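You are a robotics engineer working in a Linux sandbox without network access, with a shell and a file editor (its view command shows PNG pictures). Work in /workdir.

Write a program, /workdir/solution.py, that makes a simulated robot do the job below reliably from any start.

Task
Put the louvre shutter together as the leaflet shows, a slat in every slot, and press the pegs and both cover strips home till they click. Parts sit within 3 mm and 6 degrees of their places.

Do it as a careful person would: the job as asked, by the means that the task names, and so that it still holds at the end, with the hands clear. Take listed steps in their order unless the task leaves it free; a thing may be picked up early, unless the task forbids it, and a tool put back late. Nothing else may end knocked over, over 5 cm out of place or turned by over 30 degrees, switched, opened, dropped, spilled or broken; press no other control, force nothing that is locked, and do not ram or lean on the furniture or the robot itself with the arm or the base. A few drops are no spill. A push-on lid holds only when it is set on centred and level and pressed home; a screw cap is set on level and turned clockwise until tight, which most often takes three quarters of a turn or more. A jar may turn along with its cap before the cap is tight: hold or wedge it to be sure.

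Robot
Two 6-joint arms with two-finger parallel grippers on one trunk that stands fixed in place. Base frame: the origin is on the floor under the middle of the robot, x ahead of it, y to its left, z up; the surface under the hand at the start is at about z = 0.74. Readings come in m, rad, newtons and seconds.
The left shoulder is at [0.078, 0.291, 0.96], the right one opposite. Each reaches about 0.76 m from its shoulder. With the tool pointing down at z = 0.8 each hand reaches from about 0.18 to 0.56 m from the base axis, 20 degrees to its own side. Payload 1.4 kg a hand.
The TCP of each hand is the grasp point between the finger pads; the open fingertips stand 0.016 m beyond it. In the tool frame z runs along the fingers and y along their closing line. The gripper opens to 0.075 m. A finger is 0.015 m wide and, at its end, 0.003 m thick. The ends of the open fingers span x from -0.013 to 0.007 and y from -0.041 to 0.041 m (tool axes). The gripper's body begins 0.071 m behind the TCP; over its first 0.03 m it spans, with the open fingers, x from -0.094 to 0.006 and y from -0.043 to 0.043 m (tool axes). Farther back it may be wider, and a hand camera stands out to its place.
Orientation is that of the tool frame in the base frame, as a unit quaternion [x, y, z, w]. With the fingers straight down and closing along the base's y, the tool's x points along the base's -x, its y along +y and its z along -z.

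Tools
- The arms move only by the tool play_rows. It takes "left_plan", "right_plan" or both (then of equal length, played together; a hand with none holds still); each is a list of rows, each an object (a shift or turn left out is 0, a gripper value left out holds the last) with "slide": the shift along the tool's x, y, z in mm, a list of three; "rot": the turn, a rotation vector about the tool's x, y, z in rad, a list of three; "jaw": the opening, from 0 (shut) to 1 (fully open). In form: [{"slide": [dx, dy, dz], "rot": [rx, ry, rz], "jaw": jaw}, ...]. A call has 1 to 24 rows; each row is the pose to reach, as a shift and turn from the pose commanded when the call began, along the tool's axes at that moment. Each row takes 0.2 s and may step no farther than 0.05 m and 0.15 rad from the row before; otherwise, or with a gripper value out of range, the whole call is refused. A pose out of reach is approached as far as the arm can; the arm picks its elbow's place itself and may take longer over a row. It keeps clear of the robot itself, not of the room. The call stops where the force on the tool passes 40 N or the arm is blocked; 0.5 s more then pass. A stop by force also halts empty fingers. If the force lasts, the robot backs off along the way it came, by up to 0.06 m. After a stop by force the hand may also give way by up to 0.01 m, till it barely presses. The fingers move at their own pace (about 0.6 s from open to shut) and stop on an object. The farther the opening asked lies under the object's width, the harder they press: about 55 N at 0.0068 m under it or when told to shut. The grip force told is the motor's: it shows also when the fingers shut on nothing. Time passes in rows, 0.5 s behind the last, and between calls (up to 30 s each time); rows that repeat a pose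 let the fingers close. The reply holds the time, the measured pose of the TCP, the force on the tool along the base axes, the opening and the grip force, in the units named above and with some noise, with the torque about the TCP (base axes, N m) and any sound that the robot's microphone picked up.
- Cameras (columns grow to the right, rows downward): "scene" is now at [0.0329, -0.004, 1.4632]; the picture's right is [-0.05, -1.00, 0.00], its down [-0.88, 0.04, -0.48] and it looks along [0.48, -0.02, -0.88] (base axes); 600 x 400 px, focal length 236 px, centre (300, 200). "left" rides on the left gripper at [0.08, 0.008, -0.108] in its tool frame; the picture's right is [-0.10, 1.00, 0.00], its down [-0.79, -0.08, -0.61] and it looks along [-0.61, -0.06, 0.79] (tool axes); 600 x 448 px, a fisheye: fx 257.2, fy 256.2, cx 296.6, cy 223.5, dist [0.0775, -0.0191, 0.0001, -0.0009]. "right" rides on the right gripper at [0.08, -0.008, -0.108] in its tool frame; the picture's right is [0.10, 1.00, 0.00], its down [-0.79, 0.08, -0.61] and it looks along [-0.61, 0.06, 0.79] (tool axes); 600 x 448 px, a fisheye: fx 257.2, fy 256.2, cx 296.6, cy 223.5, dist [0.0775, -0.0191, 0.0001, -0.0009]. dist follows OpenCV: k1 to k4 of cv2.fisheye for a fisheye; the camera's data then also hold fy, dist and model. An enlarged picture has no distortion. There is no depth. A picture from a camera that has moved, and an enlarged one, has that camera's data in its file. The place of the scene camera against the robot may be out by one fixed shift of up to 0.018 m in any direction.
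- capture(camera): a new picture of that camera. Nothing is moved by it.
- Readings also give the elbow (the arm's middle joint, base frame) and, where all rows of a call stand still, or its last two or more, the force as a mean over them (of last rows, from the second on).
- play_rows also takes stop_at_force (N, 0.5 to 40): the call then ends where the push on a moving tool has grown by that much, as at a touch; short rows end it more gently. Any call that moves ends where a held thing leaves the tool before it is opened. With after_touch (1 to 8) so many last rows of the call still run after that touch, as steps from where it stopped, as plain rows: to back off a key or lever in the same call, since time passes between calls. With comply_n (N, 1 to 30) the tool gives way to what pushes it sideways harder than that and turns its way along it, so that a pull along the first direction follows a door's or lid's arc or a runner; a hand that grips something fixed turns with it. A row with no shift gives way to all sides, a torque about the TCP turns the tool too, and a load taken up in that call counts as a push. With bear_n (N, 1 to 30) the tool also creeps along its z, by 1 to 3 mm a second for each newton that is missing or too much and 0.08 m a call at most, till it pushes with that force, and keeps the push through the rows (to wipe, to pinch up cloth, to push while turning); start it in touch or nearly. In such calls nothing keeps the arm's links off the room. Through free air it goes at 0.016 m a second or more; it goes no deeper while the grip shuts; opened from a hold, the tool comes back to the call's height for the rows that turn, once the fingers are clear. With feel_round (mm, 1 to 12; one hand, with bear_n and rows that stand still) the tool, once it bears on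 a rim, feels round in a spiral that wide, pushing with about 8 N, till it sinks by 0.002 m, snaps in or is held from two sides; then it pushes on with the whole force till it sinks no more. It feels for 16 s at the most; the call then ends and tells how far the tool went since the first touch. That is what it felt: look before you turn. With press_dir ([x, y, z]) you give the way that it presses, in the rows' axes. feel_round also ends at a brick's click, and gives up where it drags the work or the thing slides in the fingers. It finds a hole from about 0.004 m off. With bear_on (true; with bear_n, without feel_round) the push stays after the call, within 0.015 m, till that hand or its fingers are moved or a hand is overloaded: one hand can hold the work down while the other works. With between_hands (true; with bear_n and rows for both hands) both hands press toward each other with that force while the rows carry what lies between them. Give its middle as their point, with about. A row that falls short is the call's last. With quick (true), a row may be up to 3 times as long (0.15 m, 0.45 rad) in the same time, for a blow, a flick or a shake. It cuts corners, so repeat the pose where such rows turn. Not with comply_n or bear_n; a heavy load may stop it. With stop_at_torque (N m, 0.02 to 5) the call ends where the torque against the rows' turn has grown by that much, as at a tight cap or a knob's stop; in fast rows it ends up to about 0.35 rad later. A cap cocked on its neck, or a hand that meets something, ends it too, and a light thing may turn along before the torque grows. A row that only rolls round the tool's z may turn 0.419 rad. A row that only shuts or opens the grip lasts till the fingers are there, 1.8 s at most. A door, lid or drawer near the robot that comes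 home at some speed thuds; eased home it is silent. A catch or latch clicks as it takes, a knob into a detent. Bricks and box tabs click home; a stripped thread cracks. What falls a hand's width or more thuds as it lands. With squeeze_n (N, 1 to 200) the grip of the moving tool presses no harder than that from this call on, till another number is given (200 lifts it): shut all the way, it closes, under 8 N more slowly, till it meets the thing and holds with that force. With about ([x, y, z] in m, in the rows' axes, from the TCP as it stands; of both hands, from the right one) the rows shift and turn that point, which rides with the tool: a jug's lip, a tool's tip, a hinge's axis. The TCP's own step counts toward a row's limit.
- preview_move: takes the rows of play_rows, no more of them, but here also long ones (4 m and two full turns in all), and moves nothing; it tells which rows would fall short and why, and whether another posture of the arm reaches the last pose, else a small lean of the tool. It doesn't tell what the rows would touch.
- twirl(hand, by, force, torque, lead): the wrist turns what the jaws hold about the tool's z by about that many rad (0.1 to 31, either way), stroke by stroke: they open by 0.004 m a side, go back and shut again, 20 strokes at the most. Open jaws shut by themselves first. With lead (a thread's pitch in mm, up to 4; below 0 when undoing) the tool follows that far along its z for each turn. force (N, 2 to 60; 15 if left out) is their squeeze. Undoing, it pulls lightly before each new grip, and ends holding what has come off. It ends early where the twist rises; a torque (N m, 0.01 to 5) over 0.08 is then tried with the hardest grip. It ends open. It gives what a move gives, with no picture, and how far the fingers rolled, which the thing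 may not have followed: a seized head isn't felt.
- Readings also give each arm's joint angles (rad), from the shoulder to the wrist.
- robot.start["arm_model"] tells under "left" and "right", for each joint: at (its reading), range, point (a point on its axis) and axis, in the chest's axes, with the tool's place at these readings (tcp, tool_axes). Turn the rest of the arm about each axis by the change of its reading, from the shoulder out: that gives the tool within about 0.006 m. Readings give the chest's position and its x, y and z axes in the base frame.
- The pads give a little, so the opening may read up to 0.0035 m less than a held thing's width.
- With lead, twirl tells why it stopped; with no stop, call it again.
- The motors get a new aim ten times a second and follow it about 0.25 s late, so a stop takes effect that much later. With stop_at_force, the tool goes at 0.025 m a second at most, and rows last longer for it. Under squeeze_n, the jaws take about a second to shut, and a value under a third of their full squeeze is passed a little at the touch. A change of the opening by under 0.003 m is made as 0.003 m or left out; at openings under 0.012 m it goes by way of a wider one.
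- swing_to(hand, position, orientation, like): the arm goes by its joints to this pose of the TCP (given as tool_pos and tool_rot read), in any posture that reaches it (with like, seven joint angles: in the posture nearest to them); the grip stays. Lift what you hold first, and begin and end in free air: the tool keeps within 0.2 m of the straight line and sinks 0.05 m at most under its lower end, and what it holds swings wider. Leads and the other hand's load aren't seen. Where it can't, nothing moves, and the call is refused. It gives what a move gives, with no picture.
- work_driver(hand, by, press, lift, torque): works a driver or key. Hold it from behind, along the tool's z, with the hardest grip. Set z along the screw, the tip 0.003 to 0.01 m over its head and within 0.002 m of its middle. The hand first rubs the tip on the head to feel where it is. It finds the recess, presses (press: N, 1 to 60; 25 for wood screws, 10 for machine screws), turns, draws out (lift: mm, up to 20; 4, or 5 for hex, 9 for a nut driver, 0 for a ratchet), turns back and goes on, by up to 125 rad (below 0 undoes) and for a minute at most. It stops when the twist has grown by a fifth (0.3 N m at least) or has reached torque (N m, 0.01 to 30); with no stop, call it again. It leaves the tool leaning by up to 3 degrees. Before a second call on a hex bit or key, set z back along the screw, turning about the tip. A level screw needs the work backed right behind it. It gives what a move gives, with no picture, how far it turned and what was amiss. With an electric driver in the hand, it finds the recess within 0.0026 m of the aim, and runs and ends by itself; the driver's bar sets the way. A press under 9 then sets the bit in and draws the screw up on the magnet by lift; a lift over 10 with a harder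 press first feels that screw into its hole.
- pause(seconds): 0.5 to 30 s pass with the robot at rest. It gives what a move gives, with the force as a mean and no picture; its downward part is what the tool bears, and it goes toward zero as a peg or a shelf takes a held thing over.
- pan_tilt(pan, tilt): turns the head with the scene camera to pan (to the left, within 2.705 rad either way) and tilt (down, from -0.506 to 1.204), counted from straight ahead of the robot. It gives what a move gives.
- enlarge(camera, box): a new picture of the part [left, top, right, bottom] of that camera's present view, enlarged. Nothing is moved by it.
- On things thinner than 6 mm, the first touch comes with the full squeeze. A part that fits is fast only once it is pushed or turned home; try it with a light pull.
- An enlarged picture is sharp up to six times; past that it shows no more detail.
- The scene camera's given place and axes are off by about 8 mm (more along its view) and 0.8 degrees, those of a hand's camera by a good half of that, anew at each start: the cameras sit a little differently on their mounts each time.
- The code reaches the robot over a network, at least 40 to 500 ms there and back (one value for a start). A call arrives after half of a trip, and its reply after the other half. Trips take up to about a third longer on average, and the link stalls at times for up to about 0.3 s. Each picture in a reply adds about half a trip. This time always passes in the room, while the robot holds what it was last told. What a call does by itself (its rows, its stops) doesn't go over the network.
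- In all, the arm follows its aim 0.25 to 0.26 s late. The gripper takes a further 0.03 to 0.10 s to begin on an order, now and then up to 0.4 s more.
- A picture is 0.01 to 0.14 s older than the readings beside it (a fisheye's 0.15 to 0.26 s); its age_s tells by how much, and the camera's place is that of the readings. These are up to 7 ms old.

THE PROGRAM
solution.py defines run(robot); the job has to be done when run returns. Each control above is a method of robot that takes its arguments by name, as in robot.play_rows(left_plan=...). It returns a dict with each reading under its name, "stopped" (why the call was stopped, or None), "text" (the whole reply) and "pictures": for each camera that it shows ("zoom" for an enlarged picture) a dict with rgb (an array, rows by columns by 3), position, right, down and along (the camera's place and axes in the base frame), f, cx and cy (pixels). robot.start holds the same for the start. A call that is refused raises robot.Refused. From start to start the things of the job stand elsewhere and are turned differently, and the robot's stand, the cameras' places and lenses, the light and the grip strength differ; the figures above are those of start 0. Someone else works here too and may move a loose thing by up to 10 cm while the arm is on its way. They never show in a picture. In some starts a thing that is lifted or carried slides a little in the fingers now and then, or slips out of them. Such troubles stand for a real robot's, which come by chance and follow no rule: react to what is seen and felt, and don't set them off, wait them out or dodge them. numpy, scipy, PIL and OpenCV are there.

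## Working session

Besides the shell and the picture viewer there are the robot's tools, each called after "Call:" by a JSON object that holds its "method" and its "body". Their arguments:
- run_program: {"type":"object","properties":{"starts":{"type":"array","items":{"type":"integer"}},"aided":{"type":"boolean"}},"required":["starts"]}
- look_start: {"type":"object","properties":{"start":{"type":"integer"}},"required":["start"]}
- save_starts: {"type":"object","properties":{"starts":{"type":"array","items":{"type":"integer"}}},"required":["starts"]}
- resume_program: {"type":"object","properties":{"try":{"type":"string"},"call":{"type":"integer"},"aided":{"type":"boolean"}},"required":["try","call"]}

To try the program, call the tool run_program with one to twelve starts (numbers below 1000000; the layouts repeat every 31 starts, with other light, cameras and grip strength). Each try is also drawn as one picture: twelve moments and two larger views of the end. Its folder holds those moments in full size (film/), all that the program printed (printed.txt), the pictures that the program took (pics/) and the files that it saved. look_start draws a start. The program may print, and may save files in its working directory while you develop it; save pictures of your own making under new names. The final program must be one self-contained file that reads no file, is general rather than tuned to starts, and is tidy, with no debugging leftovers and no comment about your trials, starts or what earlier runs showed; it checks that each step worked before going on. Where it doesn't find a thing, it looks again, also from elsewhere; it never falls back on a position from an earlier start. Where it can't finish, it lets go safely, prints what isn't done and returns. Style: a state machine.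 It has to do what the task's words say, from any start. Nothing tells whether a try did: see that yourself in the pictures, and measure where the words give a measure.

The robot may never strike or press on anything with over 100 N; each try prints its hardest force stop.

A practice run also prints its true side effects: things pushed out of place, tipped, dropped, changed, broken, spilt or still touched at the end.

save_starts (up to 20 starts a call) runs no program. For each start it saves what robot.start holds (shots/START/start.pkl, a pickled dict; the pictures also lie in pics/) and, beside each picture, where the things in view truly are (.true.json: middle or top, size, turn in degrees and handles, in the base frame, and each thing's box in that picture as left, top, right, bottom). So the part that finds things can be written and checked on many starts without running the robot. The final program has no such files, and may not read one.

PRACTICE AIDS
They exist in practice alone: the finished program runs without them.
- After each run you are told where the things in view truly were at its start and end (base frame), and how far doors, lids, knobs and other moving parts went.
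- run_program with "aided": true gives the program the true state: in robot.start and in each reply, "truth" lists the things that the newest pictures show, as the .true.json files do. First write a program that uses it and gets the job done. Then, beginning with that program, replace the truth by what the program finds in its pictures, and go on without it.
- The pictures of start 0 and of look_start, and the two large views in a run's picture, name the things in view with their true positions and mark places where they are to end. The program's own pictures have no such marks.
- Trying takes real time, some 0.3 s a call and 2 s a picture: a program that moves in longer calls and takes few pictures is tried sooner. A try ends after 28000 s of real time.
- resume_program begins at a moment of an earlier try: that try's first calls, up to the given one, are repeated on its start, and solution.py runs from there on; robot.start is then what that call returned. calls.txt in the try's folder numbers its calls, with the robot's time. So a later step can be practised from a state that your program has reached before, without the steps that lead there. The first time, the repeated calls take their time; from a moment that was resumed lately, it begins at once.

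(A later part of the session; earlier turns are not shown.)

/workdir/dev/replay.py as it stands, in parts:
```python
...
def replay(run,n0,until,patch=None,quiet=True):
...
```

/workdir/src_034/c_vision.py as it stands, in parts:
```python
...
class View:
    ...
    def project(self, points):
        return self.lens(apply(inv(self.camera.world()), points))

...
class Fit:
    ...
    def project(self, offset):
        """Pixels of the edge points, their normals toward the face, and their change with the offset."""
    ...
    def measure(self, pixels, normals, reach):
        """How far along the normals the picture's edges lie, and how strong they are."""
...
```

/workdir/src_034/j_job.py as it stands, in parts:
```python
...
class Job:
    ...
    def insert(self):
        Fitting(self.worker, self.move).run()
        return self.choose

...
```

View /workdir/runs/034_start17/film.png

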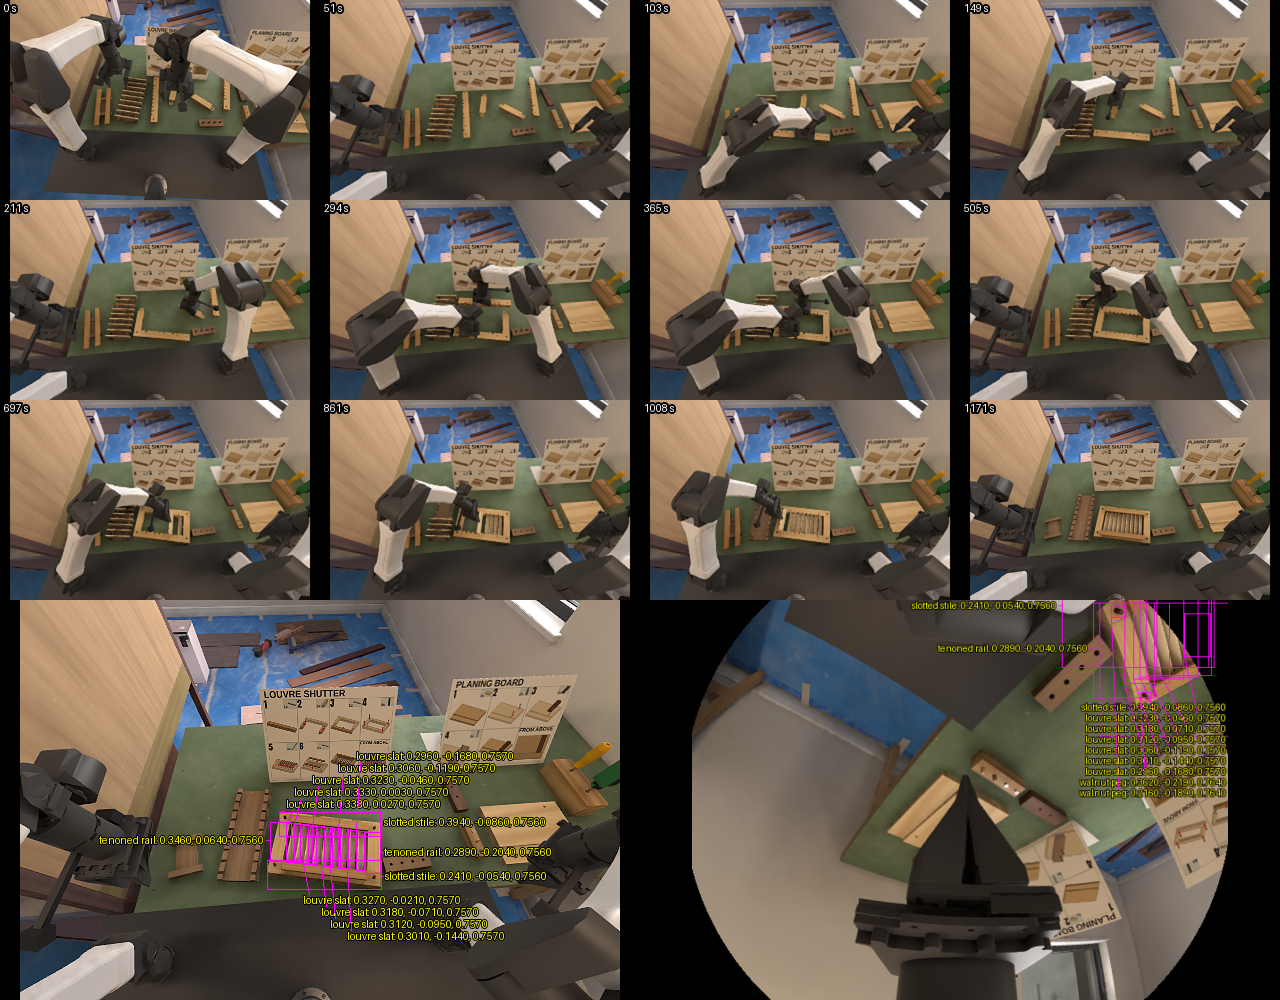

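```bash
cd /workdir && cat dev/seat.sh dev/sl2.py; dev/seat.sh 034_start10 746 | cut -c1-220; dev/seat.sh 034_start14 605 | cut -c1-220; grep -h REVIEW runs/034_*/out.txt | cut -c1-420
```

```text
#!/bin/bash
# seat.sh run n  : the log from call n to the next seat
awk -v n="=== $2 " 'index($0,n)==1{p=1;print;next} /^===/{p=0} p' /workdir/runs/$1/out.txt | sed -e 's/ [a-z]*:0.00\/0\/0.0//g' -e 's/  */ /g' -e 's/\[ /[/g' -e 's/ \]/]/g' | cut -c1-150
import sys; sys.path.insert(0,'/workdir/dev')
from replay import *
import numpy as np,cv2
run=sys.argv[1]; n0=int(sys.argv[2]); want=[int(a) for a in sys.argv[3:]]
ims=[]
def patch(G,j):
    C=G['Cell']; oldsee=C.see; cur={}
    def see(self,view,body,least=0.55):
        n=G['NCALL'][0]
        fit=self.fit(view,body)
        if fit.score>=least: fit.accept()
        if n in want:
            sc=2
            if n not in cur: cur[n]=cv2.resize(np.uint8(view.rgb),None,fx=sc,fy=sc,interpolation=cv2.INTER_CUBIC); ims.append(cur[n])
            if len(fit.edges):
                px,nn,J=fit.project(fit.offset); w,s=fit.measure(px,nn,3)
                for u,a,b in zip(px,w,s): cv2.circle(cur[n],tuple(np.round((u+.5)*sc-.5).astype(int).tolist()),1,(0,255,0) if b>0 and abs(a)<1 else (255,0,0),-1)
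            print(n,body.name,round(fit.score,2),fit.count,np.round(fit.offset*1e3,1),'sig',np.round(np.sqrt(np.diag(np.linalg.inv(np.linalg.inv(fit.cov)+fit.info)))*1e3,1))
        return fit.score>=least or (None if fit.count<30 else False)
    C.see=see
replay(run,n0,max(want),patch)
cv2.imwrite('/tmp/a.png',np.vstack(ims)[...,::-1])
=== 746 t=1245.0 wall=2910 seat 18 left strip insert 1.8 roll 0 taken [63. -0. 14.8] lean [-0.34 0.]
748 l look strip:0.96/176/1.9
750 l look strip:0.96/176/0.1
751 l at grasp [0.2 -1.5 -0.6 -1.7 -0.7 0.6] F [-0.7 0.2 0.9] w 38.2
754 l look strip:0.92/162/0.5
756 l look held strip:0.94/82/0.3 stile:0.90/82/0.9 stile:0.66/193/1.1 rail:0.95/96/0.3 rail:0.98/9/0.1
758 l look strip:0.97/42/0.2 stile:0.95/58/0.3 stile:0.51/70/0.9 rail:0.97/101/0.2 rail:0.98/13/0.1
758 l ready [-1. 2. -2.1 1.6 -0. 5.] F [0.7 0.5 0.4] w 24.8
760 l look strip:0.97/32/0.0 stile:0.94/61/0.2 stile:0.53/66/0.8 rail:0.97/100/0.2 rail:0.99/15/0.0
760 l ready [1.3 0.5 2.5 0. 0. 0.] F [1. 0.8 0.6] w 24.8
761 l slide 0.0 1 7.1 [0.8 0. -0.3 0. 0. 0.] F [-0.4 0.7 1.5] w 24.8
762 l slide 0.7 1 1.4 [0.8 -0.1 -0.1 0. 0. 0.] F [-1.8 1. 1.4] w 24.8
766 l look stile:0.95/147/0.2 stile:0.47/76/0.6 rail:0.96/104/0.4 rail:0.98/25/0.2 strip:0.98/14/0.3
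 seated strip 1.4 [-0. 0. 1.1 -0. -0. -1.2]
 inspect strip 1.1 1.2 0 0
768 l look stile:0.50/111/3.4 stile:0.55/31/0.9 rail:0.97/9/1.5 rail:0.99/73/0.3 strip:0.99/78/0.5
Setback: the stile is not where it was
 inspect strip 1.6 2.8 0 0
774 l look stile:0.47/116/2.7 stile:0.96/18/1.0 rail:0.96/17/1.0 rail:0.99/73/0.1 strip:0.99/79/0.2
Setback: the stile is not where it was
SKIPPED strip
779 REVIEW stile:0.95/252/0.2>0.0 rail:0.93/107/1.1>0.5 rail:0.97/107/0.3>1.2 stile:0.81/158/0.3>0.9 peg:0.99/36/0.3>-0.5 peg:0.99/36/0.1>-0.5 peg:0.9
END [1, 1, 1, 1, 1, 1, 1, 1, 1, 1, 1, 1, 1, 1, 1, 1, 1, 1, 1]
wall calls/pics [2010. 681.] cpu 168
=== 605 t=1144.8 wall=2429 seat 18 left strip insert 2.1 roll 0 taken [84.6 -0. 15.1] lean [-0.48 0.]
608 l look strip:0.93/176/1.5
610 l look strip:0.95/176/0.5
611 l at grasp [-0.5 0.2 -0.4 -2.8 -6.3 -4.4] F [-0.7 0.2 0.6] w 37.8
614 l look strip:0.92/164/2.0
616 l look held strip:0.87/96/2.1 stile:0.94/117/1.0 stile:0.59/112/0.9 rail:0.94/22/0.1 rail:0.96/105/0.2
618 l look strip:0.92/44/1.2 stile:0.94/72/0.2 stile:0.53/72/0.5 rail:0.91/16/0.1 rail:0.92/70/0.3
618 l ready [-0.2 0.5 -1.1 0. 0. 0.] F [-0.7 0.3 -1.5] w 25.0
619 l slide 0.0 1 7.8 [-1.3 1.2 1.7 -0.2 -0.2 -0.4] F [0.5 -0.5 0.7] w 25.0
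620 l slide 0.6 1 4.4 [-0.4 0.7 3.5 0. -11.5 -0.] F [1. -0.2 1.1] w 25.0
621 l slide 0.8 1 3.9 [-0.4 0.5 3.1 0. -9.4 -0.1] F [1.2 -0.3 1.2] w 25.0
625 l look stile:0.95/132/0.3 stile:0.56/69/0.7 rail:0.98/25/0.2 rail:0.85/70/0.3 strip:0.88/18/2.1
 seated strip 3.9 [0. 0.4 1.9 -0.1 0.3 6.1]
 inspect strip 1.9 6.1 0 0
629 r look stile:0.47/106/1.5 rail:0.57/49/0.4 rail:0.96/37/1.2 strip:0.98/79/0.5
Setback: the stile is not where it was
 inspect strip 2.3 5.6 0 0
637 r look stile:0.48/108/1.6 rail:0.59/55/0.3 rail:0.98/37/0.4 strip:0.95/81/0.5
Setback: the stile is not where it was
SKIPPED strip
643 REVIEW stile:0.97/251/0.1>0.0 rail:0.97/111/0.4>0.6 rail:0.93/109/0.5>-0.1 stile:0.80/213/0.3>1.5 peg:0.98/30/0.2>-1.1 peg:0.98/30/0.1>-1.1 peg:0.
END [1, 1, 1, 1, 1, 1, 1, 1, 1, 1, 1, 1, 1, 1, 1, 1, 1, 1, 1]
wall calls/pics [1702. 554.] cpu 148
553 REVIEW stile:0.97/317/0.5>0.0 rail:0.94/112/1.1>0.8 rail:0.96/110/0.5>0.3 stile:0.88/263/0.3>1.0 peg:0.99/36/1.3>-0.7 peg:0.99/36/0.4>-1.1 peg:0.98/30/1.1>-2.2 peg:0.99/36/1.0>-2.1 slat:0.85/107/0.1>0.5 slat:0.89/107/0.0>0.1 slat:0.91/106/0.6>0.3 slat:0.94/107/0.4>0.1 slat:0.96/106/0.8>0.3 slat:0.94/106/0.3>0.6 slat:0.98/107/0.4>0.2 slat:0.99/107/0.5>0.2
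624 REVIEW stile:0.97/252/0.2>0.0 rail:0.94/110/1.0>0.7 rail:0.97/108/0.3>0.3 stile:0.76/171/0.2>1.0 peg:1.00/36/0.3>-0.8 peg:0.99/36/0.2>-1.0 peg:0.98/29/0.2>-2.3 peg:1.00/34/0.0>-2.0 slat:0.86/103/0.0>0.6 slat:0.89/102/0.1>0.3 slat:0.92/103/0.0>0.4 slat:0.94/103/0.0>0.2 slat:0.96/102/0.0>0.3 slat:0.94/103/0.0>0.6 slat:0.98/103/0.0>0.3 slat:0.99/102/0.0>0.2 strip:0.90/22/0.4>0.2 strip:0.00/0/0.0>0.0
703 REVIEW stile:0.95/282/0.7>0.0 rail:0.90/109/1.1>0.6 rail:0.97/109/0.5>1.1 stile:0.93/242/0.2>0.8 peg:0.99/34/2.9>-0.9 peg:0.99/36/0.4>-0.4 peg:0.99/36/0.7>-1.1 peg:0.99/38/1.4>-1.4 slat:0.88/104/2.7>-0.9 slat:0.89/104/2.8>-0.8 slat:0.92/104/2.5>-0.3 slat:0.98/104/2.0>-0.0 slat:0.99/105/1.5>0.0 slat:0.81/105/0.7>0.0 slat:0.48/70/1.1>-0.1 slat:0.34/82/2.3>0.5 slat:0.98/34/0.6>-0.1
779 REVIEW stile:0.95/252/0.2>0.0 rail:0.93/107/1.1>0.5 rail:0.97/107/0.3>1.2 stile:0.81/158/0.3>0.9 peg:0.99/36/0.3>-0.5 peg:0.99/36/0.1>-0.5 peg:0.99/36/0.4>-0.8 peg:0.98/36/0.1>-1.5 slat:0.89/99/0.1>-0.7 slat:0.91/100/0.1>-0.6 slat:0.93/99/0.1>-0.2 slat:0.98/99/0.0>0.0 slat:0.99/99/0.0>0.1 slat:0.85/99/0.0>0.0 slat:0.49/68/0.0>-0.1 slat:0.41/72/2.3>0.4 slat:0.98/33/0.0>-0.1 strip:0.00/0/0.0>-0.0 strip:0.00/0/0.0>1
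616 REVIEW stile:0.94/304/0.7>0.0 rail:0.99/85/0.2>0.6 rail:0.98/110/0.1>0.4 stile:0.93/254/0.4>1.2 peg:0.99/36/0.4>-1.0 peg:0.99/36/0.4>-0.7 peg:0.97/38/7.1>7.0 peg:0.99/39/0.7>-0.3 slat:0.81/106/2.5>-0.5 slat:0.83/106/1.8>0.1 slat:0.86/106/0.5>0.4 slat:0.88/106/0.5>0.3 slat:0.90/106/0.5>0.2 slat:0.93/106/0.5>1.6 slat:0.94/106/0.6>0.3 slat:0.96/106/0.5>0.6 slat:0.96/107/0.3>0.4
680 REVIEW stile:0.97/241/0.5>0.0 rail:0.99/85/0.2>0.7 rail:0.99/107/0.1>0.4 stile:0.79/173/0.4>1.1 peg:0.99/36/0.2>-1.0 peg:0.99/36/0.2>-0.8 peg:0.96/44/0.3>7.2 peg:0.99/39/0.1>-0.1 slat:0.81/103/0.1>-0.4 slat:0.84/102/0.0>0.1 slat:0.87/102/0.0>0.4 slat:0.88/102/0.1>0.3 slat:0.91/102/0.1>0.2 slat:0.93/103/0.1>1.5 slat:0.94/102/0.1>0.3 slat:0.96/102/0.1>0.6 slat:0.96/102/0.0>0.4 strip:0.99/18/0.1>-0.1 strip:0.00/0/0.
657 REVIEW stile:0.95/324/0.7>0.0 rail:0.96/113/0.1>0.7 rail:0.98/109/0.3>0.4 stile:0.85/295/0.6>1.8 peg:0.99/29/2.7>0.3 peg:0.98/36/0.5>-1.0 peg:0.98/36/0.6>-1.4 slat:0.77/105/0.7>-0.2 slat:0.80/106/0.8>0.2 slat:0.79/106/1.8>-0.2 slat:0.80/105/2.0>-0.3 slat:0.83/105/1.8>-0.3 slat:0.85/105/1.7>-0.1 slat:0.88/105/1.9>-0.2 slat:0.89/105/1.6>-0.3 slat:0.90/105/1.1>-0.2
755 REVIEW stile:0.97/253/0.6>0.0 rail:0.95/113/0.1>0.8 rail:0.99/106/0.3>0.4 stile:0.72/222/0.4>2.0 peg:0.98/31/0.8>1.0 peg:0.98/36/0.4>-0.7 peg:0.98/36/0.1>-1.4 slat:0.76/100/0.1>-0.2 slat:0.79/100/0.1>0.2 slat:0.79/100/0.1>0.1 slat:0.80/100/0.2>-0.3 slat:0.83/100/0.2>-0.2 slat:0.86/101/0.1>-0.2 slat:0.88/100/0.1>-0.1 slat:0.90/99/0.1>-0.1 slat:0.92/99/0.1>-0.1 strip:0.98/22/0.5>-0.0 strip:0.99/77/1.7>4.8
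616 REVIEW stile:0.97/331/0.2>0.0 rail:0.95/114/0.2>-0.2 rail:0.96/111/0.3>0.3 stile:0.95/303/0.1>0.8 peg:0.99/36/0.5>-0.4 peg:0.99/30/0.5>-0.7 peg:1.00/36/0.1>-0.6 peg:0.99/36/0.4>-1.6 slat:0.72/107/2.5>-0.1 slat:0.74/107/2.2>0.3 slat:0.77/107/0.3>-0.4 slat:0.80/107/0.4>0.1 slat:0.80/107/1.4>-0.5 slat:0.82/107/1.5>-0.2 slat:0.86/107/0.5>0.2 slat:0.88/106/1.5>-0.3
700 REVIEW stile:0.97/252/0.1>0.0 rail:0.95/114/0.6>-0.2 rail:0.97/109/0.1>0.4 stile:0.80/217/0.1>0.8 peg:1.00/36/0.4>-0.8 peg:0.99/30/0.4>-0.9 peg:0.99/36/0.3>-0.8 peg:0.99/36/0.1>-1.5 slat:0.74/103/0.3>-0.2 slat:0.74/103/0.2>0.6 slat:0.79/103/0.2>0.5 slat:0.81/103/0.2>1.0 slat:0.81/103/0.2>0.5 slat:0.83/103/0.1>0.5 slat:0.87/103/0.0>0.9 slat:0.89/103/0.0>0.4 strip:0.98/32/0.6>-0.5 strip:0.00/0/0.0>0.0
575 REVIEW stile:0.95/318/1.1>0.0 rail:0.97/111/0.4>0.6 rail:0.90/111/0.6>-0.0 stile:0.92/298/0.4>1.4 peg:1.00/30/0.1>-1.1 peg:0.99/30/0.5>-1.1 peg:0.99/36/0.7>-1.6 slat:0.72/109/1.2>-0.5 slat:0.73/107/1.7>-0.2 slat:0.73/107/5.5>4.4 slat:0.75/108/1.6>1.0 slat:0.80/108/0.3>0.3 slat:0.82/107/0.4>0.2 slat:0.83/107/0.1>0.3 slat:0.85/108/1.1>0.3 slat:0.86/107/0.7>0.9
643 REVIEW stile:0.97/251/0.1>0.0 rail:0.97/111/0.4>0.6 rail:0.93/109/0.5>-0.1 stile:0.80/213/0.3>1.5 peg:0.98/30/0.2>-1.1 peg:0.98/30/0.1>-1.1 peg:0.99/36/0.1>-1.5 slat:0.71/104/0.3>-0.2 slat:0.73/104/0.1>0.1 slat:0.74/103/0.7>5.1 slat:0.75/104/0.0>1.2 slat:0.80/105/0.1>0.4 slat:0.83/105/0.0>0.2 slat:0.84/105/0.1>0.5 slat:0.86/104/0.1>0.6 slat:0.87/104/0.2>1.2 strip:0.97/32/1.0>-1.1 strip:0.00/0/0.0>2.2
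634 REVIEW stile:0.94/326/1.0>0.0 rail:0.96/112/0.5>0.5 rail:0.98/109/0.4>0.3 stile:0.90/303/0.9>1.9 peg:0.99/36/1.0>-0.2 peg:0.98/31/1.7>-1.3 slat:0.71/106/2.5>-0.7 slat:0.73/106/1.8>-0.7 slat:0.75/106/1.3>-0.3 slat:0.77/106/1.4>-0.6 slat:0.78/106/2.0>-0.7 slat:0.80/106/1.4>-0.2 slat:0.83/106/1.6>-0.5 slat:0.85/106/1.5>-0.5 slat:0.89/106/0.3>-0.2
707 REVIEW stile:0.96/251/0.0>0.0 rail:0.95/112/0.5>0.2 rail:0.97/108/0.4>0.2 stile:0.77/225/0.5>2.0 peg:0.99/36/0.4>0.2 peg:0.98/30/0.3>-1.7 slat:0.71/103/0.1>-0.2 slat:0.72/103/0.1>-0.3 slat:0.72/104/0.0>0.2 slat:0.75/103/0.1>-0.6 slat:0.78/104/0.1>-0.4 slat:0.80/103/0.1>-0.2 slat:0.82/103/0.1>-0.1 slat:0.85/103/0.1>-0.2 slat:0.88/103/0.1>-0.1 strip:0.97/28/1.4>0.3 strip:0.98/34/2.6>4.4
633 REVIEW stile:0.96/310/0.7>0.0 rail:0.96/74/0.2>0.6 rail:0.99/108/0.2>0.4 stile:0.93/261/0.1>0.8 peg:1.00/30/0.3>-0.7 peg:0.98/36/0.2>-0.8 peg:0.98/36/1.8>0.0 peg:0.99/36/0.9>-0.6 slat:0.76/104/1.2>0.3 slat:0.79/105/1.3>0.2 slat:0.85/105/1.0>0.4 slat:0.89/104/0.2>0.7 slat:0.91/104/0.2>0.6 slat:0.94/103/0.6>0.6 slat:0.95/104/0.3>0.6 slat:0.97/105/0.8>0.6 slat:0.98/104/0.6>0.5
682 REVIEW stile:0.96/252/0.1>0.0 rail:0.96/74/0.2>0.6 rail:1.00/105/0.1>0.4 stile:0.94/260/0.2>0.8 peg:1.00/30/0.1>-0.8 peg:0.99/36/0.1>-1.0 peg:0.99/38/0.3>0.2 peg:0.99/36/0.0>-0.6 slat:0.76/99/0.0>0.4 slat:0.80/100/0.0>0.3 slat:0.86/99/0.0>0.5 slat:0.89/100/0.1>0.8 slat:0.91/100/0.1>0.7 slat:0.94/100/0.1>0.7 slat:0.95/100/0.1>0.6 slat:0.97/100/0.1>0.7 slat:0.98/99/0.0>0.5 strip:0.98/11/0.2>-0.1
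547 REVIEW stile:0.95/286/1.3>0.0 rail:0.97/113/0.7>0.6 rail:0.97/113/0.3>1.0 stile:0.94/236/0.3>0.6 peg:0.98/36/0.9>-0.5 peg:0.99/36/1.0>-0.6 peg:0.99/36/0.8>-0.8 peg:1.00/34/0.1>-2.1 slat:0.90/109/1.5>-0.3 slat:0.91/109/1.8>-0.0 slat:0.93/109/1.7>-0.4 slat:0.95/109/1.7>-0.1 slat:0.98/109/1.0>-0.3 slat:0.99/109/0.8>-0.3 slat:0.55/73/0.4>0.2 slat:0.49/73/0.6>-0.3 slat:0.99/36/0.6>0.3
613 REVIEW stile:0.96/252/1.0>0.0 rail:0.98/112/0.5>0.6 rail:0.98/112/0.2>1.0 stile:0.88/151/0.1>0.6 peg:0.99/36/0.1>-0.4 peg:0.98/36/0.4>-0.9 peg:0.99/36/0.2>-0.9 peg:1.00/34/0.5>-1.7 slat:0.90/106/0.1>-0.5 slat:0.92/106/0.1>-0.3 slat:0.93/106/0.1>-0.5 slat:0.96/106/0.1>-0.3 slat:0.98/106/0.1>-0.4 slat:0.99/106/0.1>-0.3 slat:0.55/71/0.1>0.1 slat:0.49/71/0.1>-0.3 slat:0.99/35/0.0>0.4 strip:1.00/10/0.4>0.1 strip:0.00/
536 REVIEW stile:0.95/327/0.1>0.0 rail:0.99/83/0.4>0.2 rail:0.97/112/0.3>0.4 stile:0.94/268/0.2>0.8 peg:1.00/36/0.3>-0.9 peg:0.99/36/1.4>-1.6 peg:0.99/36/0.0>-0.8 peg:1.00/30/0.4>-0.5 slat:0.84/109/0.5>0.2 slat:0.86/109/0.2>0.7 slat:0.88/109/0.5>1.1 slat:0.89/109/0.1>0.8 slat:0.92/109/0.9>0.0 slat:0.94/109/0.0>-0.0 slat:0.96/109/0.4>0.1 slat:0.97/109/0.1>-0.1
612 REVIEW stile:0.97/252/1.3>0.0 rail:0.99/83/0.3>0.2 rail:0.99/109/0.2>0.4 stile:0.80/179/0.3>0.8 peg:0.99/36/0.6>-0.3 peg:0.99/36/0.3>-1.4 peg:0.99/36/0.2>-0.8 peg:1.00/30/0.4>-1.0 slat:0.84/106/0.2>0.7 slat:0.86/106/0.2>1.2 slat:0.89/106/0.2>1.5 slat:0.89/106/0.1>1.2 slat:0.92/106/0.1>0.4 slat:0.94/106/0.0>0.3 slat:0.96/106/0.0>0.5 slat:0.97/106/0.0>0.3 strip:0.90/25/0.4>0.1 strip:0.00/0/0.0>-0.0
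696 REVIEW stile:0.92/328/1.8>0.0 rail:0.79/119/0.6>0.7 rail:0.97/112/0.3>0.3 stile:0.89/285/0.1>1.1 peg:0.99/39/0.6>0.1 peg:1.00/36/0.4>-0.8 peg:0.99/30/0.6>-0.8 peg:0.99/36/0.6>-0.8 slat:0.79/109/1.5>-0.7 slat:0.83/109/0.6>0.5 slat:0.84/109/0.2>0.8 slat:0.86/109/1.0>0.6 slat:0.88/109/0.9>0.2 slat:0.88/109/1.8>-0.0 slat:0.91/109/1.6>-0.0 slat:0.93/109/0.1>0.2 slat:0.94/109/0.3>0.1
779 REVIEW stile:0.95/257/0.6>0.0 rail:0.89/119/0.7>0.7 rail:0.98/110/0.1>0.3 stile:0.72/199/0.1>1.1 peg:0.99/41/0.1>0.2 peg:0.96/36/0.7>-0.7 peg:1.00/30/0.1>-0.8 peg:0.99/36/0.6>-1.3 slat:0.78/106/0.0>-0.3 slat:0.82/106/0.3>1.4 slat:0.84/106/0.3>1.9 slat:0.85/106/0.4>1.8 slat:0.88/106/0.4>1.2 slat:0.88/106/0.3>1.1 slat:0.91/106/0.3>0.3 slat:0.93/106/0.3>0.7 slat:0.94/106/0.4>0.8 strip:0.97/25/0.3>-0.2 strip:0.00/0/0
```

```bash
cd /workdir && cat dev/replay.py; python3 dev/sl2.py 034_start10 746 766 768 2>&1 | tail -12; dev/seat.sh 034_start12 375;  dev/seat.sh 034_start15 292; dev/seat.sh 034_start14 281
```

```text
"""replay(run, state_n, until, hook): re-runs a try's own program on its recorded replies."""
import pickle,sys,types,io,os,builtins
class Done(BaseException): pass
def replay(run,n0,until,patch=None,quiet=True):
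    d=f'/workdir/runs/{run}'
    calls={c['n']:c for c in pickle.load(open(d+'/calls.pkl','rb'))}
    pics={}; f=open(d+'/logs.pkl','rb')
    while True:
        try: l=pickle.load(f); pics[l['n']]=l
        except EOFError: break
    os.makedirs('/tmp/rp',exist_ok=True); os.chdir('/tmp/rp')
    m=types.ModuleType('<run_path>'); sys.modules['<run_path>']=m; G=m.__dict__
    exec(compile(open(d+'/solution.py').read(),'sol','exec'),G)
    G['_alias']=lambda:None; G['save_state']=lambda j:None
    G['print']=(lambda *a,**k:None) if quiet else builtins.print
    class Robot:
        class Refused(Exception): pass
        def __getattr__(s,name):
            def f(**a):
                n=G['NCALL'][0]+1
                if n>until: raise Done
                if name in('capture','enlarge'):
                    l=pics[n]; assert l['cam']==a['camera'],(n,l['cam'],a)
                    return {'pictures':{a['camera'] if name=='capture' else 'zoom':l['pic']}}
                assert calls[n]['control']==name
                return calls[n]['r']
            return f
    j,G['NCALL'][0]=pickle.load(open(f'{d}/state_{n0}.pkl','rb')); j.cell.robot=Robot()
    last=max(n for n,l in pics.items() if n<=n0 and l['cam']=='scene' and l['box'] is None)
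    j.cell.overview=G['View'](pics[last]['pic'],j.cell.head)
    if patch: patch(G,j)
    try: j.run(j.choose)
    except Done: pass
    return G,j
766 stile 0.95 147 [ 0.2  0.1 -0.   0.2  0.  -2.7] sig [0.2 0.2 0.4 2.4 1.3 1.1]
766 stile 0.47 76 [ 0.   0.1  0.6  1.8 -0.6  0.3] sig [0.2 0.3 0.2 2.1 1.3 1.5]
766 rail 0.96 104 [-0.3 -0.2  0.1 -0.7  0.9  3.4] sig [0.3 0.1 0.4 1.2 2.3 1.2]
766 rail 0.98 25 [-0.1 -0.  -0.1  0.2  0.1 -0.1] sig [0.5 0.2 0.2 1.5 2.2 1.6]
766 strip 0.98 14 [-0.   0.1 -0.3 -0.  -0.  -1.2] sig [0.6 0.5 2.6 5.5 5.1 4.2]
768 stile 0.5 111 [ 2.4 -1.8  1.6 -3.6 -1.5  4.8] sig [0.2 0.3 0.2 1.8 1.2 1.5]
768 stile 0.55 31 [ 0.4 -0.7 -0.2 -1.  -0.9  1.6] sig [0.7 0.4 0.4 2.3 1.8 3. ]
768 rail 0.97 9 [-0.4  1.3  0.7  1.8  0.8  1.6] sig [0.7 0.3 0.4 1.7 2.3 3. ]
768 rail 0.99 73 [ 0.1 -0.1  0.2 -0.5 -0.1  0.4] sig [0.5 0.2 0.2 1.8 1.6 2.4]
768 strip 0.99 78 [ 0.1 -0.1  0.5  0.1  0.3 -1.6] sig [0.6 0.4 0.6 5.3 2.9 3.2]
=== 375 t=769.6 wall=1606 seat 7 right peg insert 1.8 roll 0 taken [-0.8 4.5 30.1] lean [0.08 -0.47]
377 r look peg holder:0.90/172/1.2 peg:0.34/37/0.0
Setback: the peg is not where it was
RESCUE back in place True
=== 292 t=505.4 wall=1251 seat 5 right peg insert 1.8 roll 0 taken [2.3 4. 30.1] lean [-0.24 -0.42]
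294 r look peg holder:0.87/178/1.5 peg:0.48/50/0.1 peg:0.76/50/0.1 peg:0.61/50/0.2
Setback: the peg is not where it was
RESCUE back in place True
=== 281 t=566.9 wall=1284 seat 7 right peg insert 1.9 roll 0 taken [-2.3 4. 30.1] lean [0.24 -0.42]
283 r look peg holder:0.93/172/0.5 peg:0.43/50/0.1
Setback: the peg is not where it was
RESCUE back in place True
```

View /tmp/a.png

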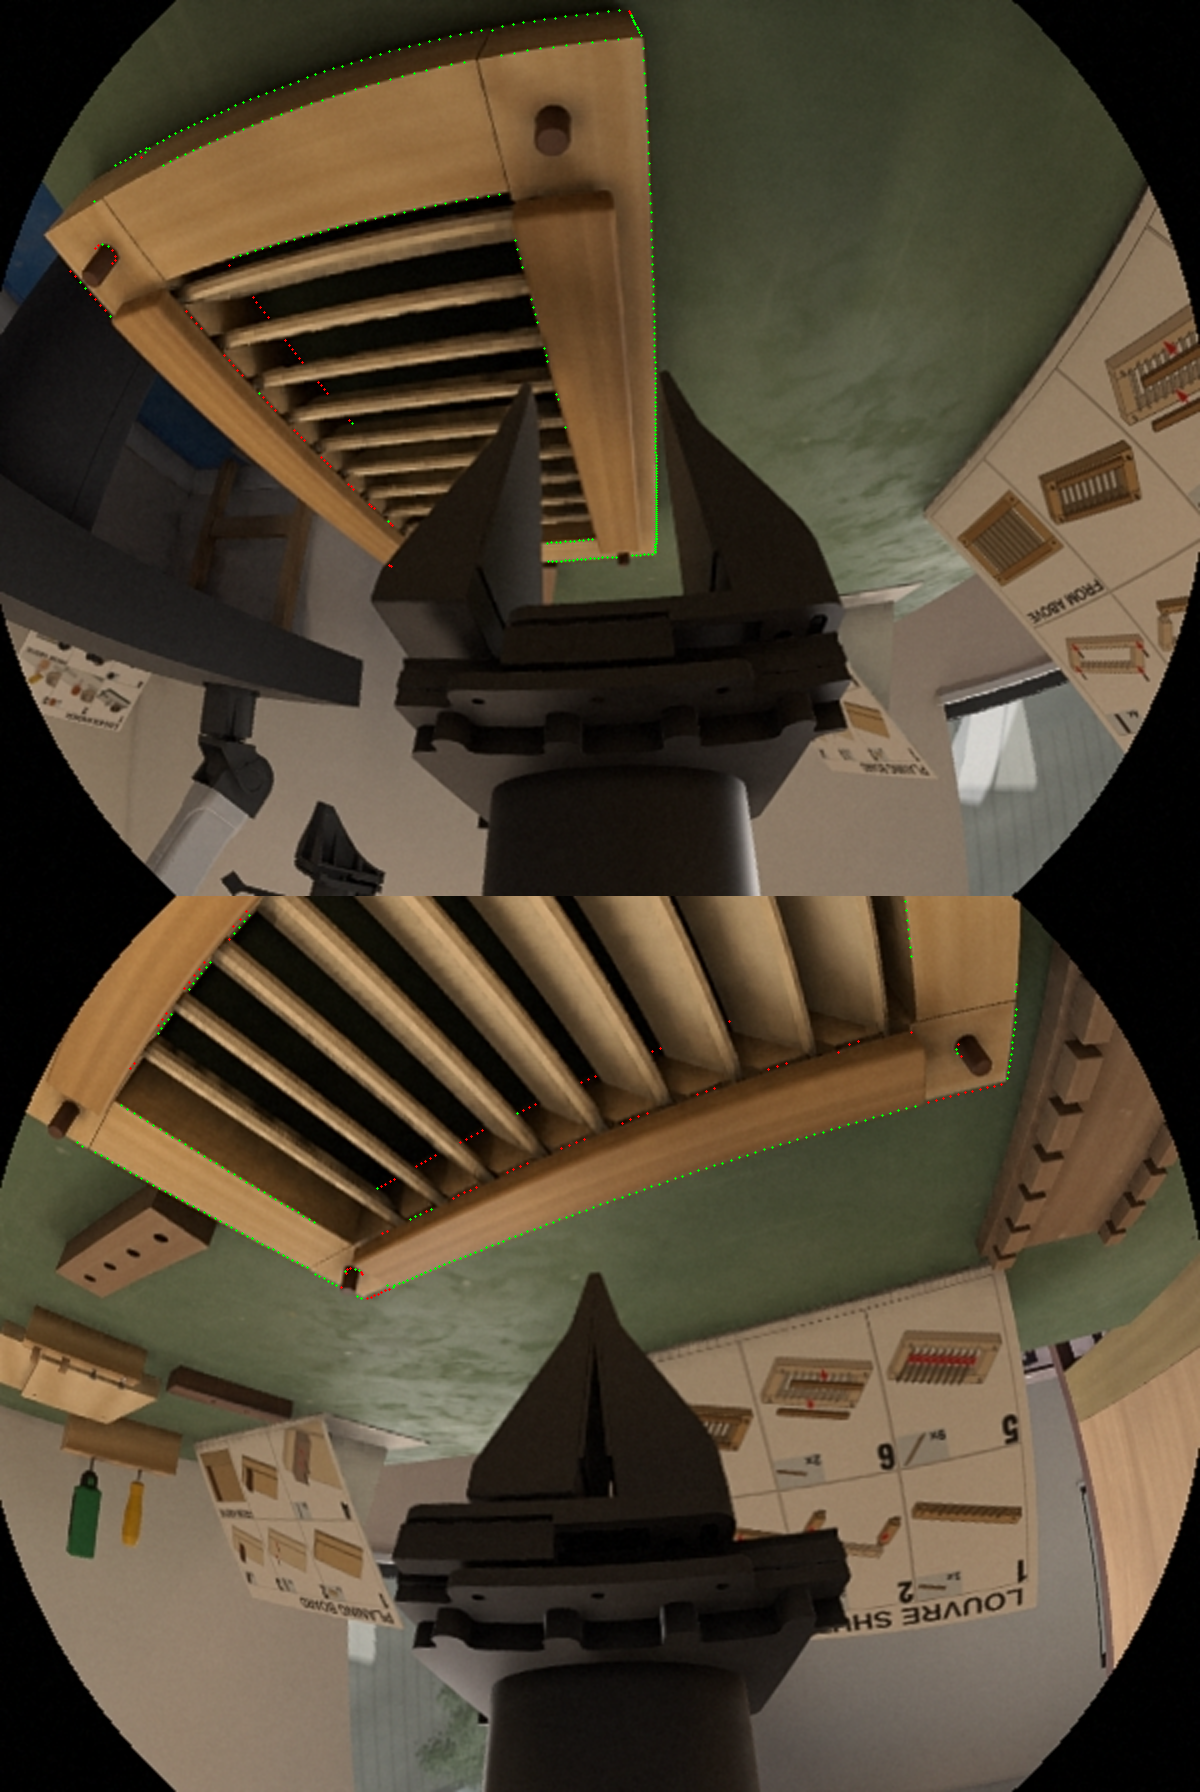

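```bash
cd /workdir && cat > dev/ov.py <<'E'
"""ov.py run:n0:n[:name] ... -> crops round the fitted bodies, /tmp/a.png"""
import sys; sys.path.insert(0,'/workdir/dev')
from replay import *
import numpy as np,cv2
tiles=[]
for arg in sys.argv[1:]:
    run,n0,n1,*name=arg.split(':'); n0,n1=int(n0),int(n1); got=[]
    def patch(G,j):
        C=G['Cell']; old=C.see
        def see(self,view,body,least=None):
            if G['NCALL'][0]==n1:
                fit=self.fit(view,body)
                if len(fit.edges):
                    px,nn,J=fit.project(fit.offset); w,s=fit.measure(px,nn,3); got.append((view,body.name,px,(s>0)&(abs(w)<1),fit.score))
            return old(self,view,body,least)
        C.see=see
    replay(run,n0,n1,patch)
    sel=[g for g in got if not name or g[1]==name[0]][:1 if name else 99]; P=np.vstack([g[2] for g in sel]); c=(P.min(0)+P.max(0))/2; r=max(np.ptp(P,axis=0).max()/2+25,45); sc=300/r
    M=np.array([[sc,0,300-sc*c[0]],[0,sc,300-sc*c[1]]]); im=cv2.warpAffine(np.uint8(got[0][0].rgb),M,(600,600),flags=cv2.INTER_CUBIC)
    for g in got:
        for u,ok in zip(g[2],g[3]): cv2.circle(im,tuple(np.round(M@np.r_[u,1]).astype(int).tolist()),1,(0,255,0) if ok else (255,0,0),-1)
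    cv2.putText(im,arg+' '+' '.join(f'{g[4]:.2f}' for g in sel),(4,14),0,.5,(255,255,255)); tiles.append(im)
while len(tiles)%min(3,len(tiles)): tiles.append(tiles[0]*0)
k=min(3,len(tiles)); cv2.imwrite('/tmp/a.png',np.vstack([np.hstack(tiles[i:i+k]) for i in range(0,len(tiles),k)])[...,::-1])
E
for a in "034_start1 511" "034_start19 507" "034_start1 18" "034_start11 116" "034_start11 124" "034_start12 34" "034_start18 72" "034_start18 80" "034_start16 412" "034_start14 416"; do dev/seat.sh $a | tail -4; done; python3 dev/ov.py 034_start12:375:377:peg 034_start15:292:294:peg 034_start14:281:283:peg
```

```text
Setback: the slat is not seen in its seat
RESCUE back in place False
SKIPPED slat
553 REVIEW stile:0.97/317/0.5>0.0 rail:0.94/112/1.1>0.8 rail:0.96/110/0.5>0.3 stile:0.88/263/0.3>1.0 peg:0.99/36/1.3>-0.7 peg:0.99/36/0.4>-1.1 peg:0.9
Setback: the slat is not seen in its seat
RESCUE back in place False
SKIPPED slat
536 REVIEW stile:0.95/327/0.1>0.0 rail:0.99/83/0.4>0.2 rail:0.97/112/0.3>0.4 stile:0.94/268/0.2>0.8 peg:1.00/36/0.3>-0.9 peg:0.99/36/1.4>-1.6 peg:0.99
site [0.434 -0.044] 91 0.026 10.4 48.8
site [0.466 -0.076] 131 0.024 10.6 46.7
site [0.466 -0.108] 141 0.022 11.0 50.5
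SITE [38]
=== 116 t=267.4 wall=678 seat 3 right stile insert 3.1 roll 0.0 taken [-30. 0. 8.] lean [0.48 0.]
119 r look stile:0.00/303/0.1
Setback: the stile is not where it was
swung? 0.68 0.68
135 r look held stile:0.68/289/0.1
137 r laid [-0.1 -2. -0.4 2.5 4.3 5.5] F [-0.6 -0.3 3.4] w 35.7
141 r look stile:0.85/306/1.4
site [0.518 -0.076] 121 0.024 13.2 180.0
site [0.502 -0.044] 111 0.014 13.8 63.9
site [0.55 -0.044] 111 0.012 17.7 189.6
SITE [64]
=== 72 t=178.8 wall=480 seat 2 right rail insert 3.5 roll 0.0 taken [40. -0. 8.] lean [-0.48 0.]
75 r look rail:0.12/173/13.0
Setback: the rail is not where it was
=== 80 t=195.5 wall=511 seat 2 right rail lay! 6.2 roll 0.38 taken [40. 5.6 14.1] lean [-0.64 -0.28]
83 r look rail:0.91/227/2.6
85 r look rail:0.52/225/3.7
Setback: the rail is not where it was
415 l look slat:0.44/157/0.7 slat:0.92/128/0.4 slat:0.88/163/0.3
Setback: the slat is not where it was
a pose is out of reach
RESCUE back in place True
421 l look slat:0.66/169/0.7
422 l at grasp [0.7 0. -0.5 -2.7 -1.6 0.8] F [0.6 0.7 0.1] w 19.8
427 l look held slat:0.78/100/0.7 stile:0.50/269/0.5 stile:0.71/227/2.8 rail:0.97/74/0.3 rail:0.24/107/0.4
Setback: the stile is not where it was
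```

View /tmp/a.png

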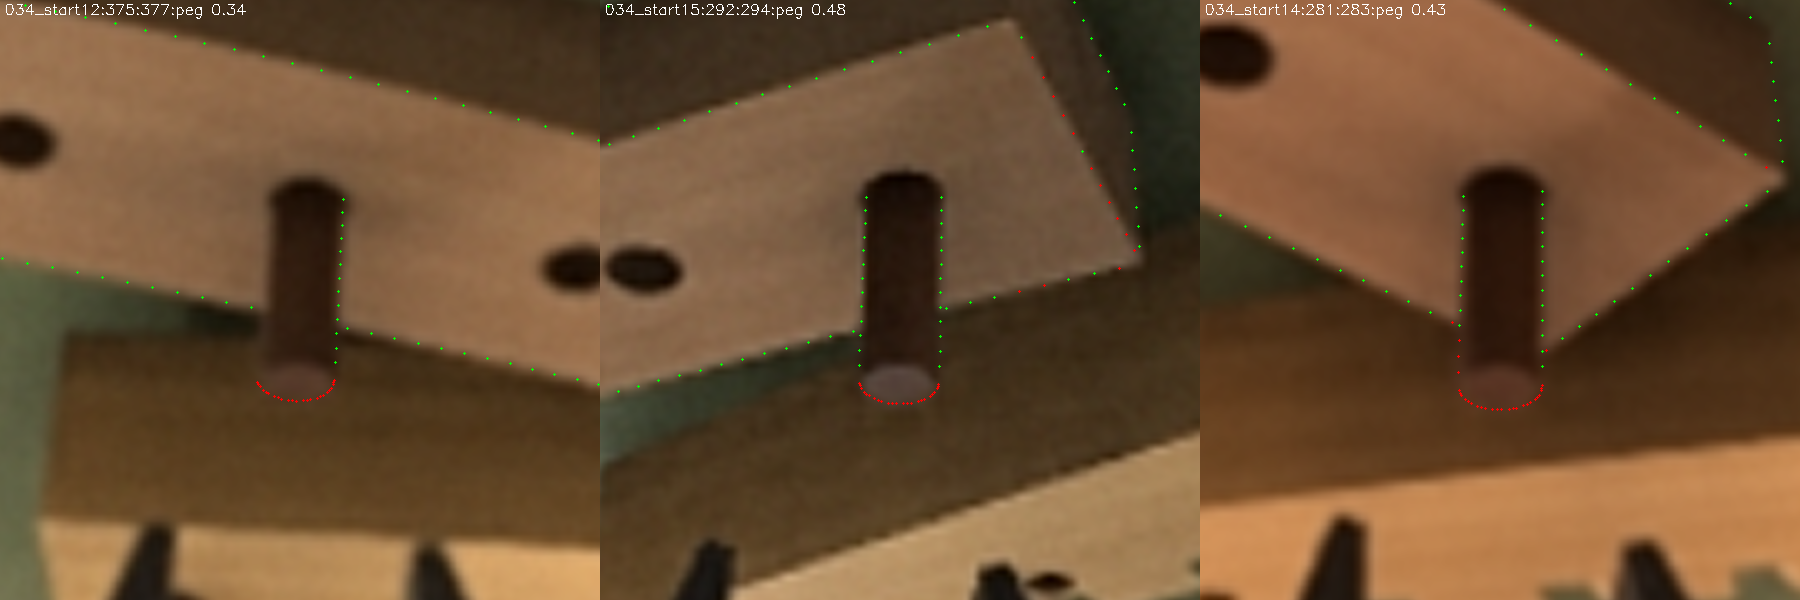

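```bash
cd /workdir && dev/seat.sh 034_start11 124 | head -12; dev/seat.sh 034_start1 18 | head -5;  dev/seat.sh 034_start12 34 | head -5; dev/seat.sh 034_start1 511 | tail -12 | head -9; dev/seat.sh 034_start19 507 | head -14; python3 dev/ov.py 034_start11:116:119 034_start18:72:75 034_start18:80:85 034_start16:412:415:slat 034_start14:416:427 034_start11:124:132
```

```text
=== 124 t=281.9 wall=725 seat 3 right stile insert 3.0 roll 0.0 taken [-30. 0. 8.] lean [0.48 0.]
126 r look stile:0.90/310/0.2
128 r look stile:0.89/308/0.1
129 r at grasp [0.3 -2. 0.3 0.9 1.2 -1.5] F [-1.6 -0.5 0.3] w 48.3
swung? 0.64 0.64
133 r look held stile:0.64/215/1.1 stile:0.53/283/0.8 rail:0.92/19/3.3 rail:0.63/82/1.0
Setback: the stile is not where it was
swung? 0.68 0.68
135 r look held stile:0.68/289/0.1
137 r laid [-0.1 -2. -0.4 2.5 4.3 5.5] F [-0.6 -0.3 3.4] w 35.7
141 r look stile:0.85/306/1.4
=== 18 t=65.2 wall=252 seat 0 right stile lay 3.8 roll -0.38 taken [-30. 5.6 14.1] lean [0.48 -0.33]
21 r look stile:0.01/397/0.7
Setback: the stile is not where it was
site [0.386 -0.06] 91 0.024 8.8 38.3
site [0.418 -0.076] 101 0.016 10.0 46.2
=== 34 t=110.5 wall=368 seat 0 right rail lay! 3.6 roll 0.0 taken [-20. 0. 8.] lean [0.48 0.]
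36 r look rail:0.00/172/0.0
Setback: the rail is not where it was
site [0.518 -0.076] 121 0.024 13.2 180.0
site [0.502 -0.044] 111 0.014 13.8 63.9
533 l slide 0.0 1 32.2 [1.5 -0.2 1.1 3.1 0. 0.] F [-0.2 0.7 0.5] w 4.8
534 l slide 0.0 1 26.4 [0.6 -0.2 1.2 4.2 0. 0.1] F [-1.1 1.4 -0.3] w 4.8
535 l slide 0.0 1 23.6 [0.8 0.1 1.1 4.8 3.1 -3.4] F [-1.2 1. 1.9] w 4.8
536 l slide 1.1 1 23.4 [0.7 -0.1 1.1 2.7 3.3 -2.7] F [-0.3 1.4 2.5] w 4.8
537 l slide 2.3 1 23.4 [0.8 -0.1 1.1 2.3 4.2 -4.1] F [-1.6 1.3 1.4] w 4.8
538 l slide 3.5 1 23.2 [0.7 -0.4 1.1 1.4 2.7 -2.4] F [1.3 1.2 2.7] w 4.8
542 l look stile:0.95/167/0.4 stile:0.85/179/0.5 rail:0.92/97/0.1 rail:0.94/78/0.3 slat:0.45/91/20.1
 seated slat 23.2 [0.7 -0.8 22.2 -0. 10.5 -12.5]
Setback: the slat is not seen in its seat
=== 507 t=872.4 wall=2039 seat 16 left slat insert 1.0 roll 0.0 taken [-0.5 0. 21.] lean [0. 0.]
509 l look slat:0.74/90/0.2
511 l look slat:0.64/160/0.4
512 l at grasp [-1.2 0.4 -1. 1.7 0.7 3.6] F [-0.2 0.2 0.8] w 19.9
swung? 0.7 0.77
516 l look held slat:0.70/110/0.8 stile:0.96/161/0.7 stile:0.85/213/0.3 rail:0.94/106/0.2 rail:0.99/78/0.1
518 l look slat:0.70/89/0.1 stile:0.96/168/0.6 stile:0.91/176/0.2 rail:0.84/95/0.1 rail:0.98/78/0.1
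518 l ready [1. -0.2 -0.1 0. 6.6 0.] F [-0.5 0.6 0.1] w 4.9
519 l slide 0.0 1 30.3 [-0.6 -0.3 0.4 -0. 1.3 0.] F [0. 0.1 1.3] w 4.9
520 l slide 0.0 1 25.1 [-1.2 -0.7 0.2 0. 0. 0.] F [1.2 0. 0.4] w 4.9
521 l slide 0.0 1 19.9 [-1.3 -0.2 0. -0. 0.7 -0.] F [-0.6 1. -0.6] w 4.9
525 l look stile:0.97/169/0.1 stile:0.91/189/0.3 rail:0.94/99/0.1 rail:0.97/78/0.1 slat:0.39/101/16.4
 seated slat 19.9 [0.2 0.6 20.2 0. -5.1 6.1]
Setback: the slat is not seen in its seatTraceback (most recent call last):
  File "/workdir/dev/ov.py", line 18, in <module>
    sel=[g for g in got if not name or g[1]==name[0]][:1 if name else 99]; P=np.vstack([g[2] for g in sel]); c=(P.min(0)+P.max(0))/2; r=max(np.ptp(P,axis=0).max()/2+25,45); sc=300/r
                                                                             ~~~~~~~~~^^^^^^^^^^^^^^^^^^^^^
    return _nx.concatenate(arrs, 0, dtype=dtype, casting=casting)
           ~~~~~~~~~~~~~~~^^^^^^^^^^^^^^^^^^^^^^^^^^^^^^^^^^^^^^^
ValueError: need at least one array to concatenate
```

View /tmp/a.png

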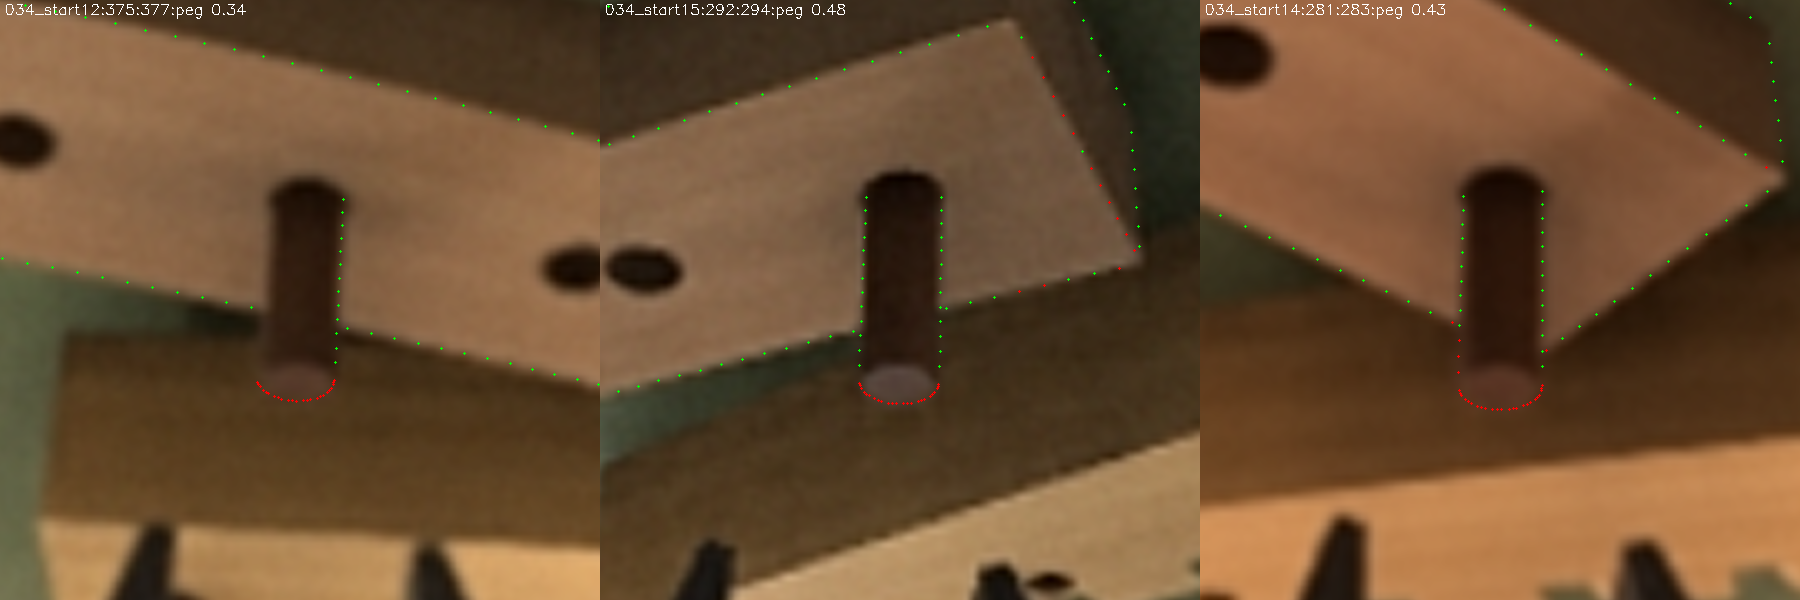

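```bash
cd /workdir && python3 dev/ov.py 034_start11:116:119 034_start18:72:75 034_start18:80:85 034_start16:412:415:slat 034_start14:416:427 034_start11:124:133
```

```text
(no output)
```

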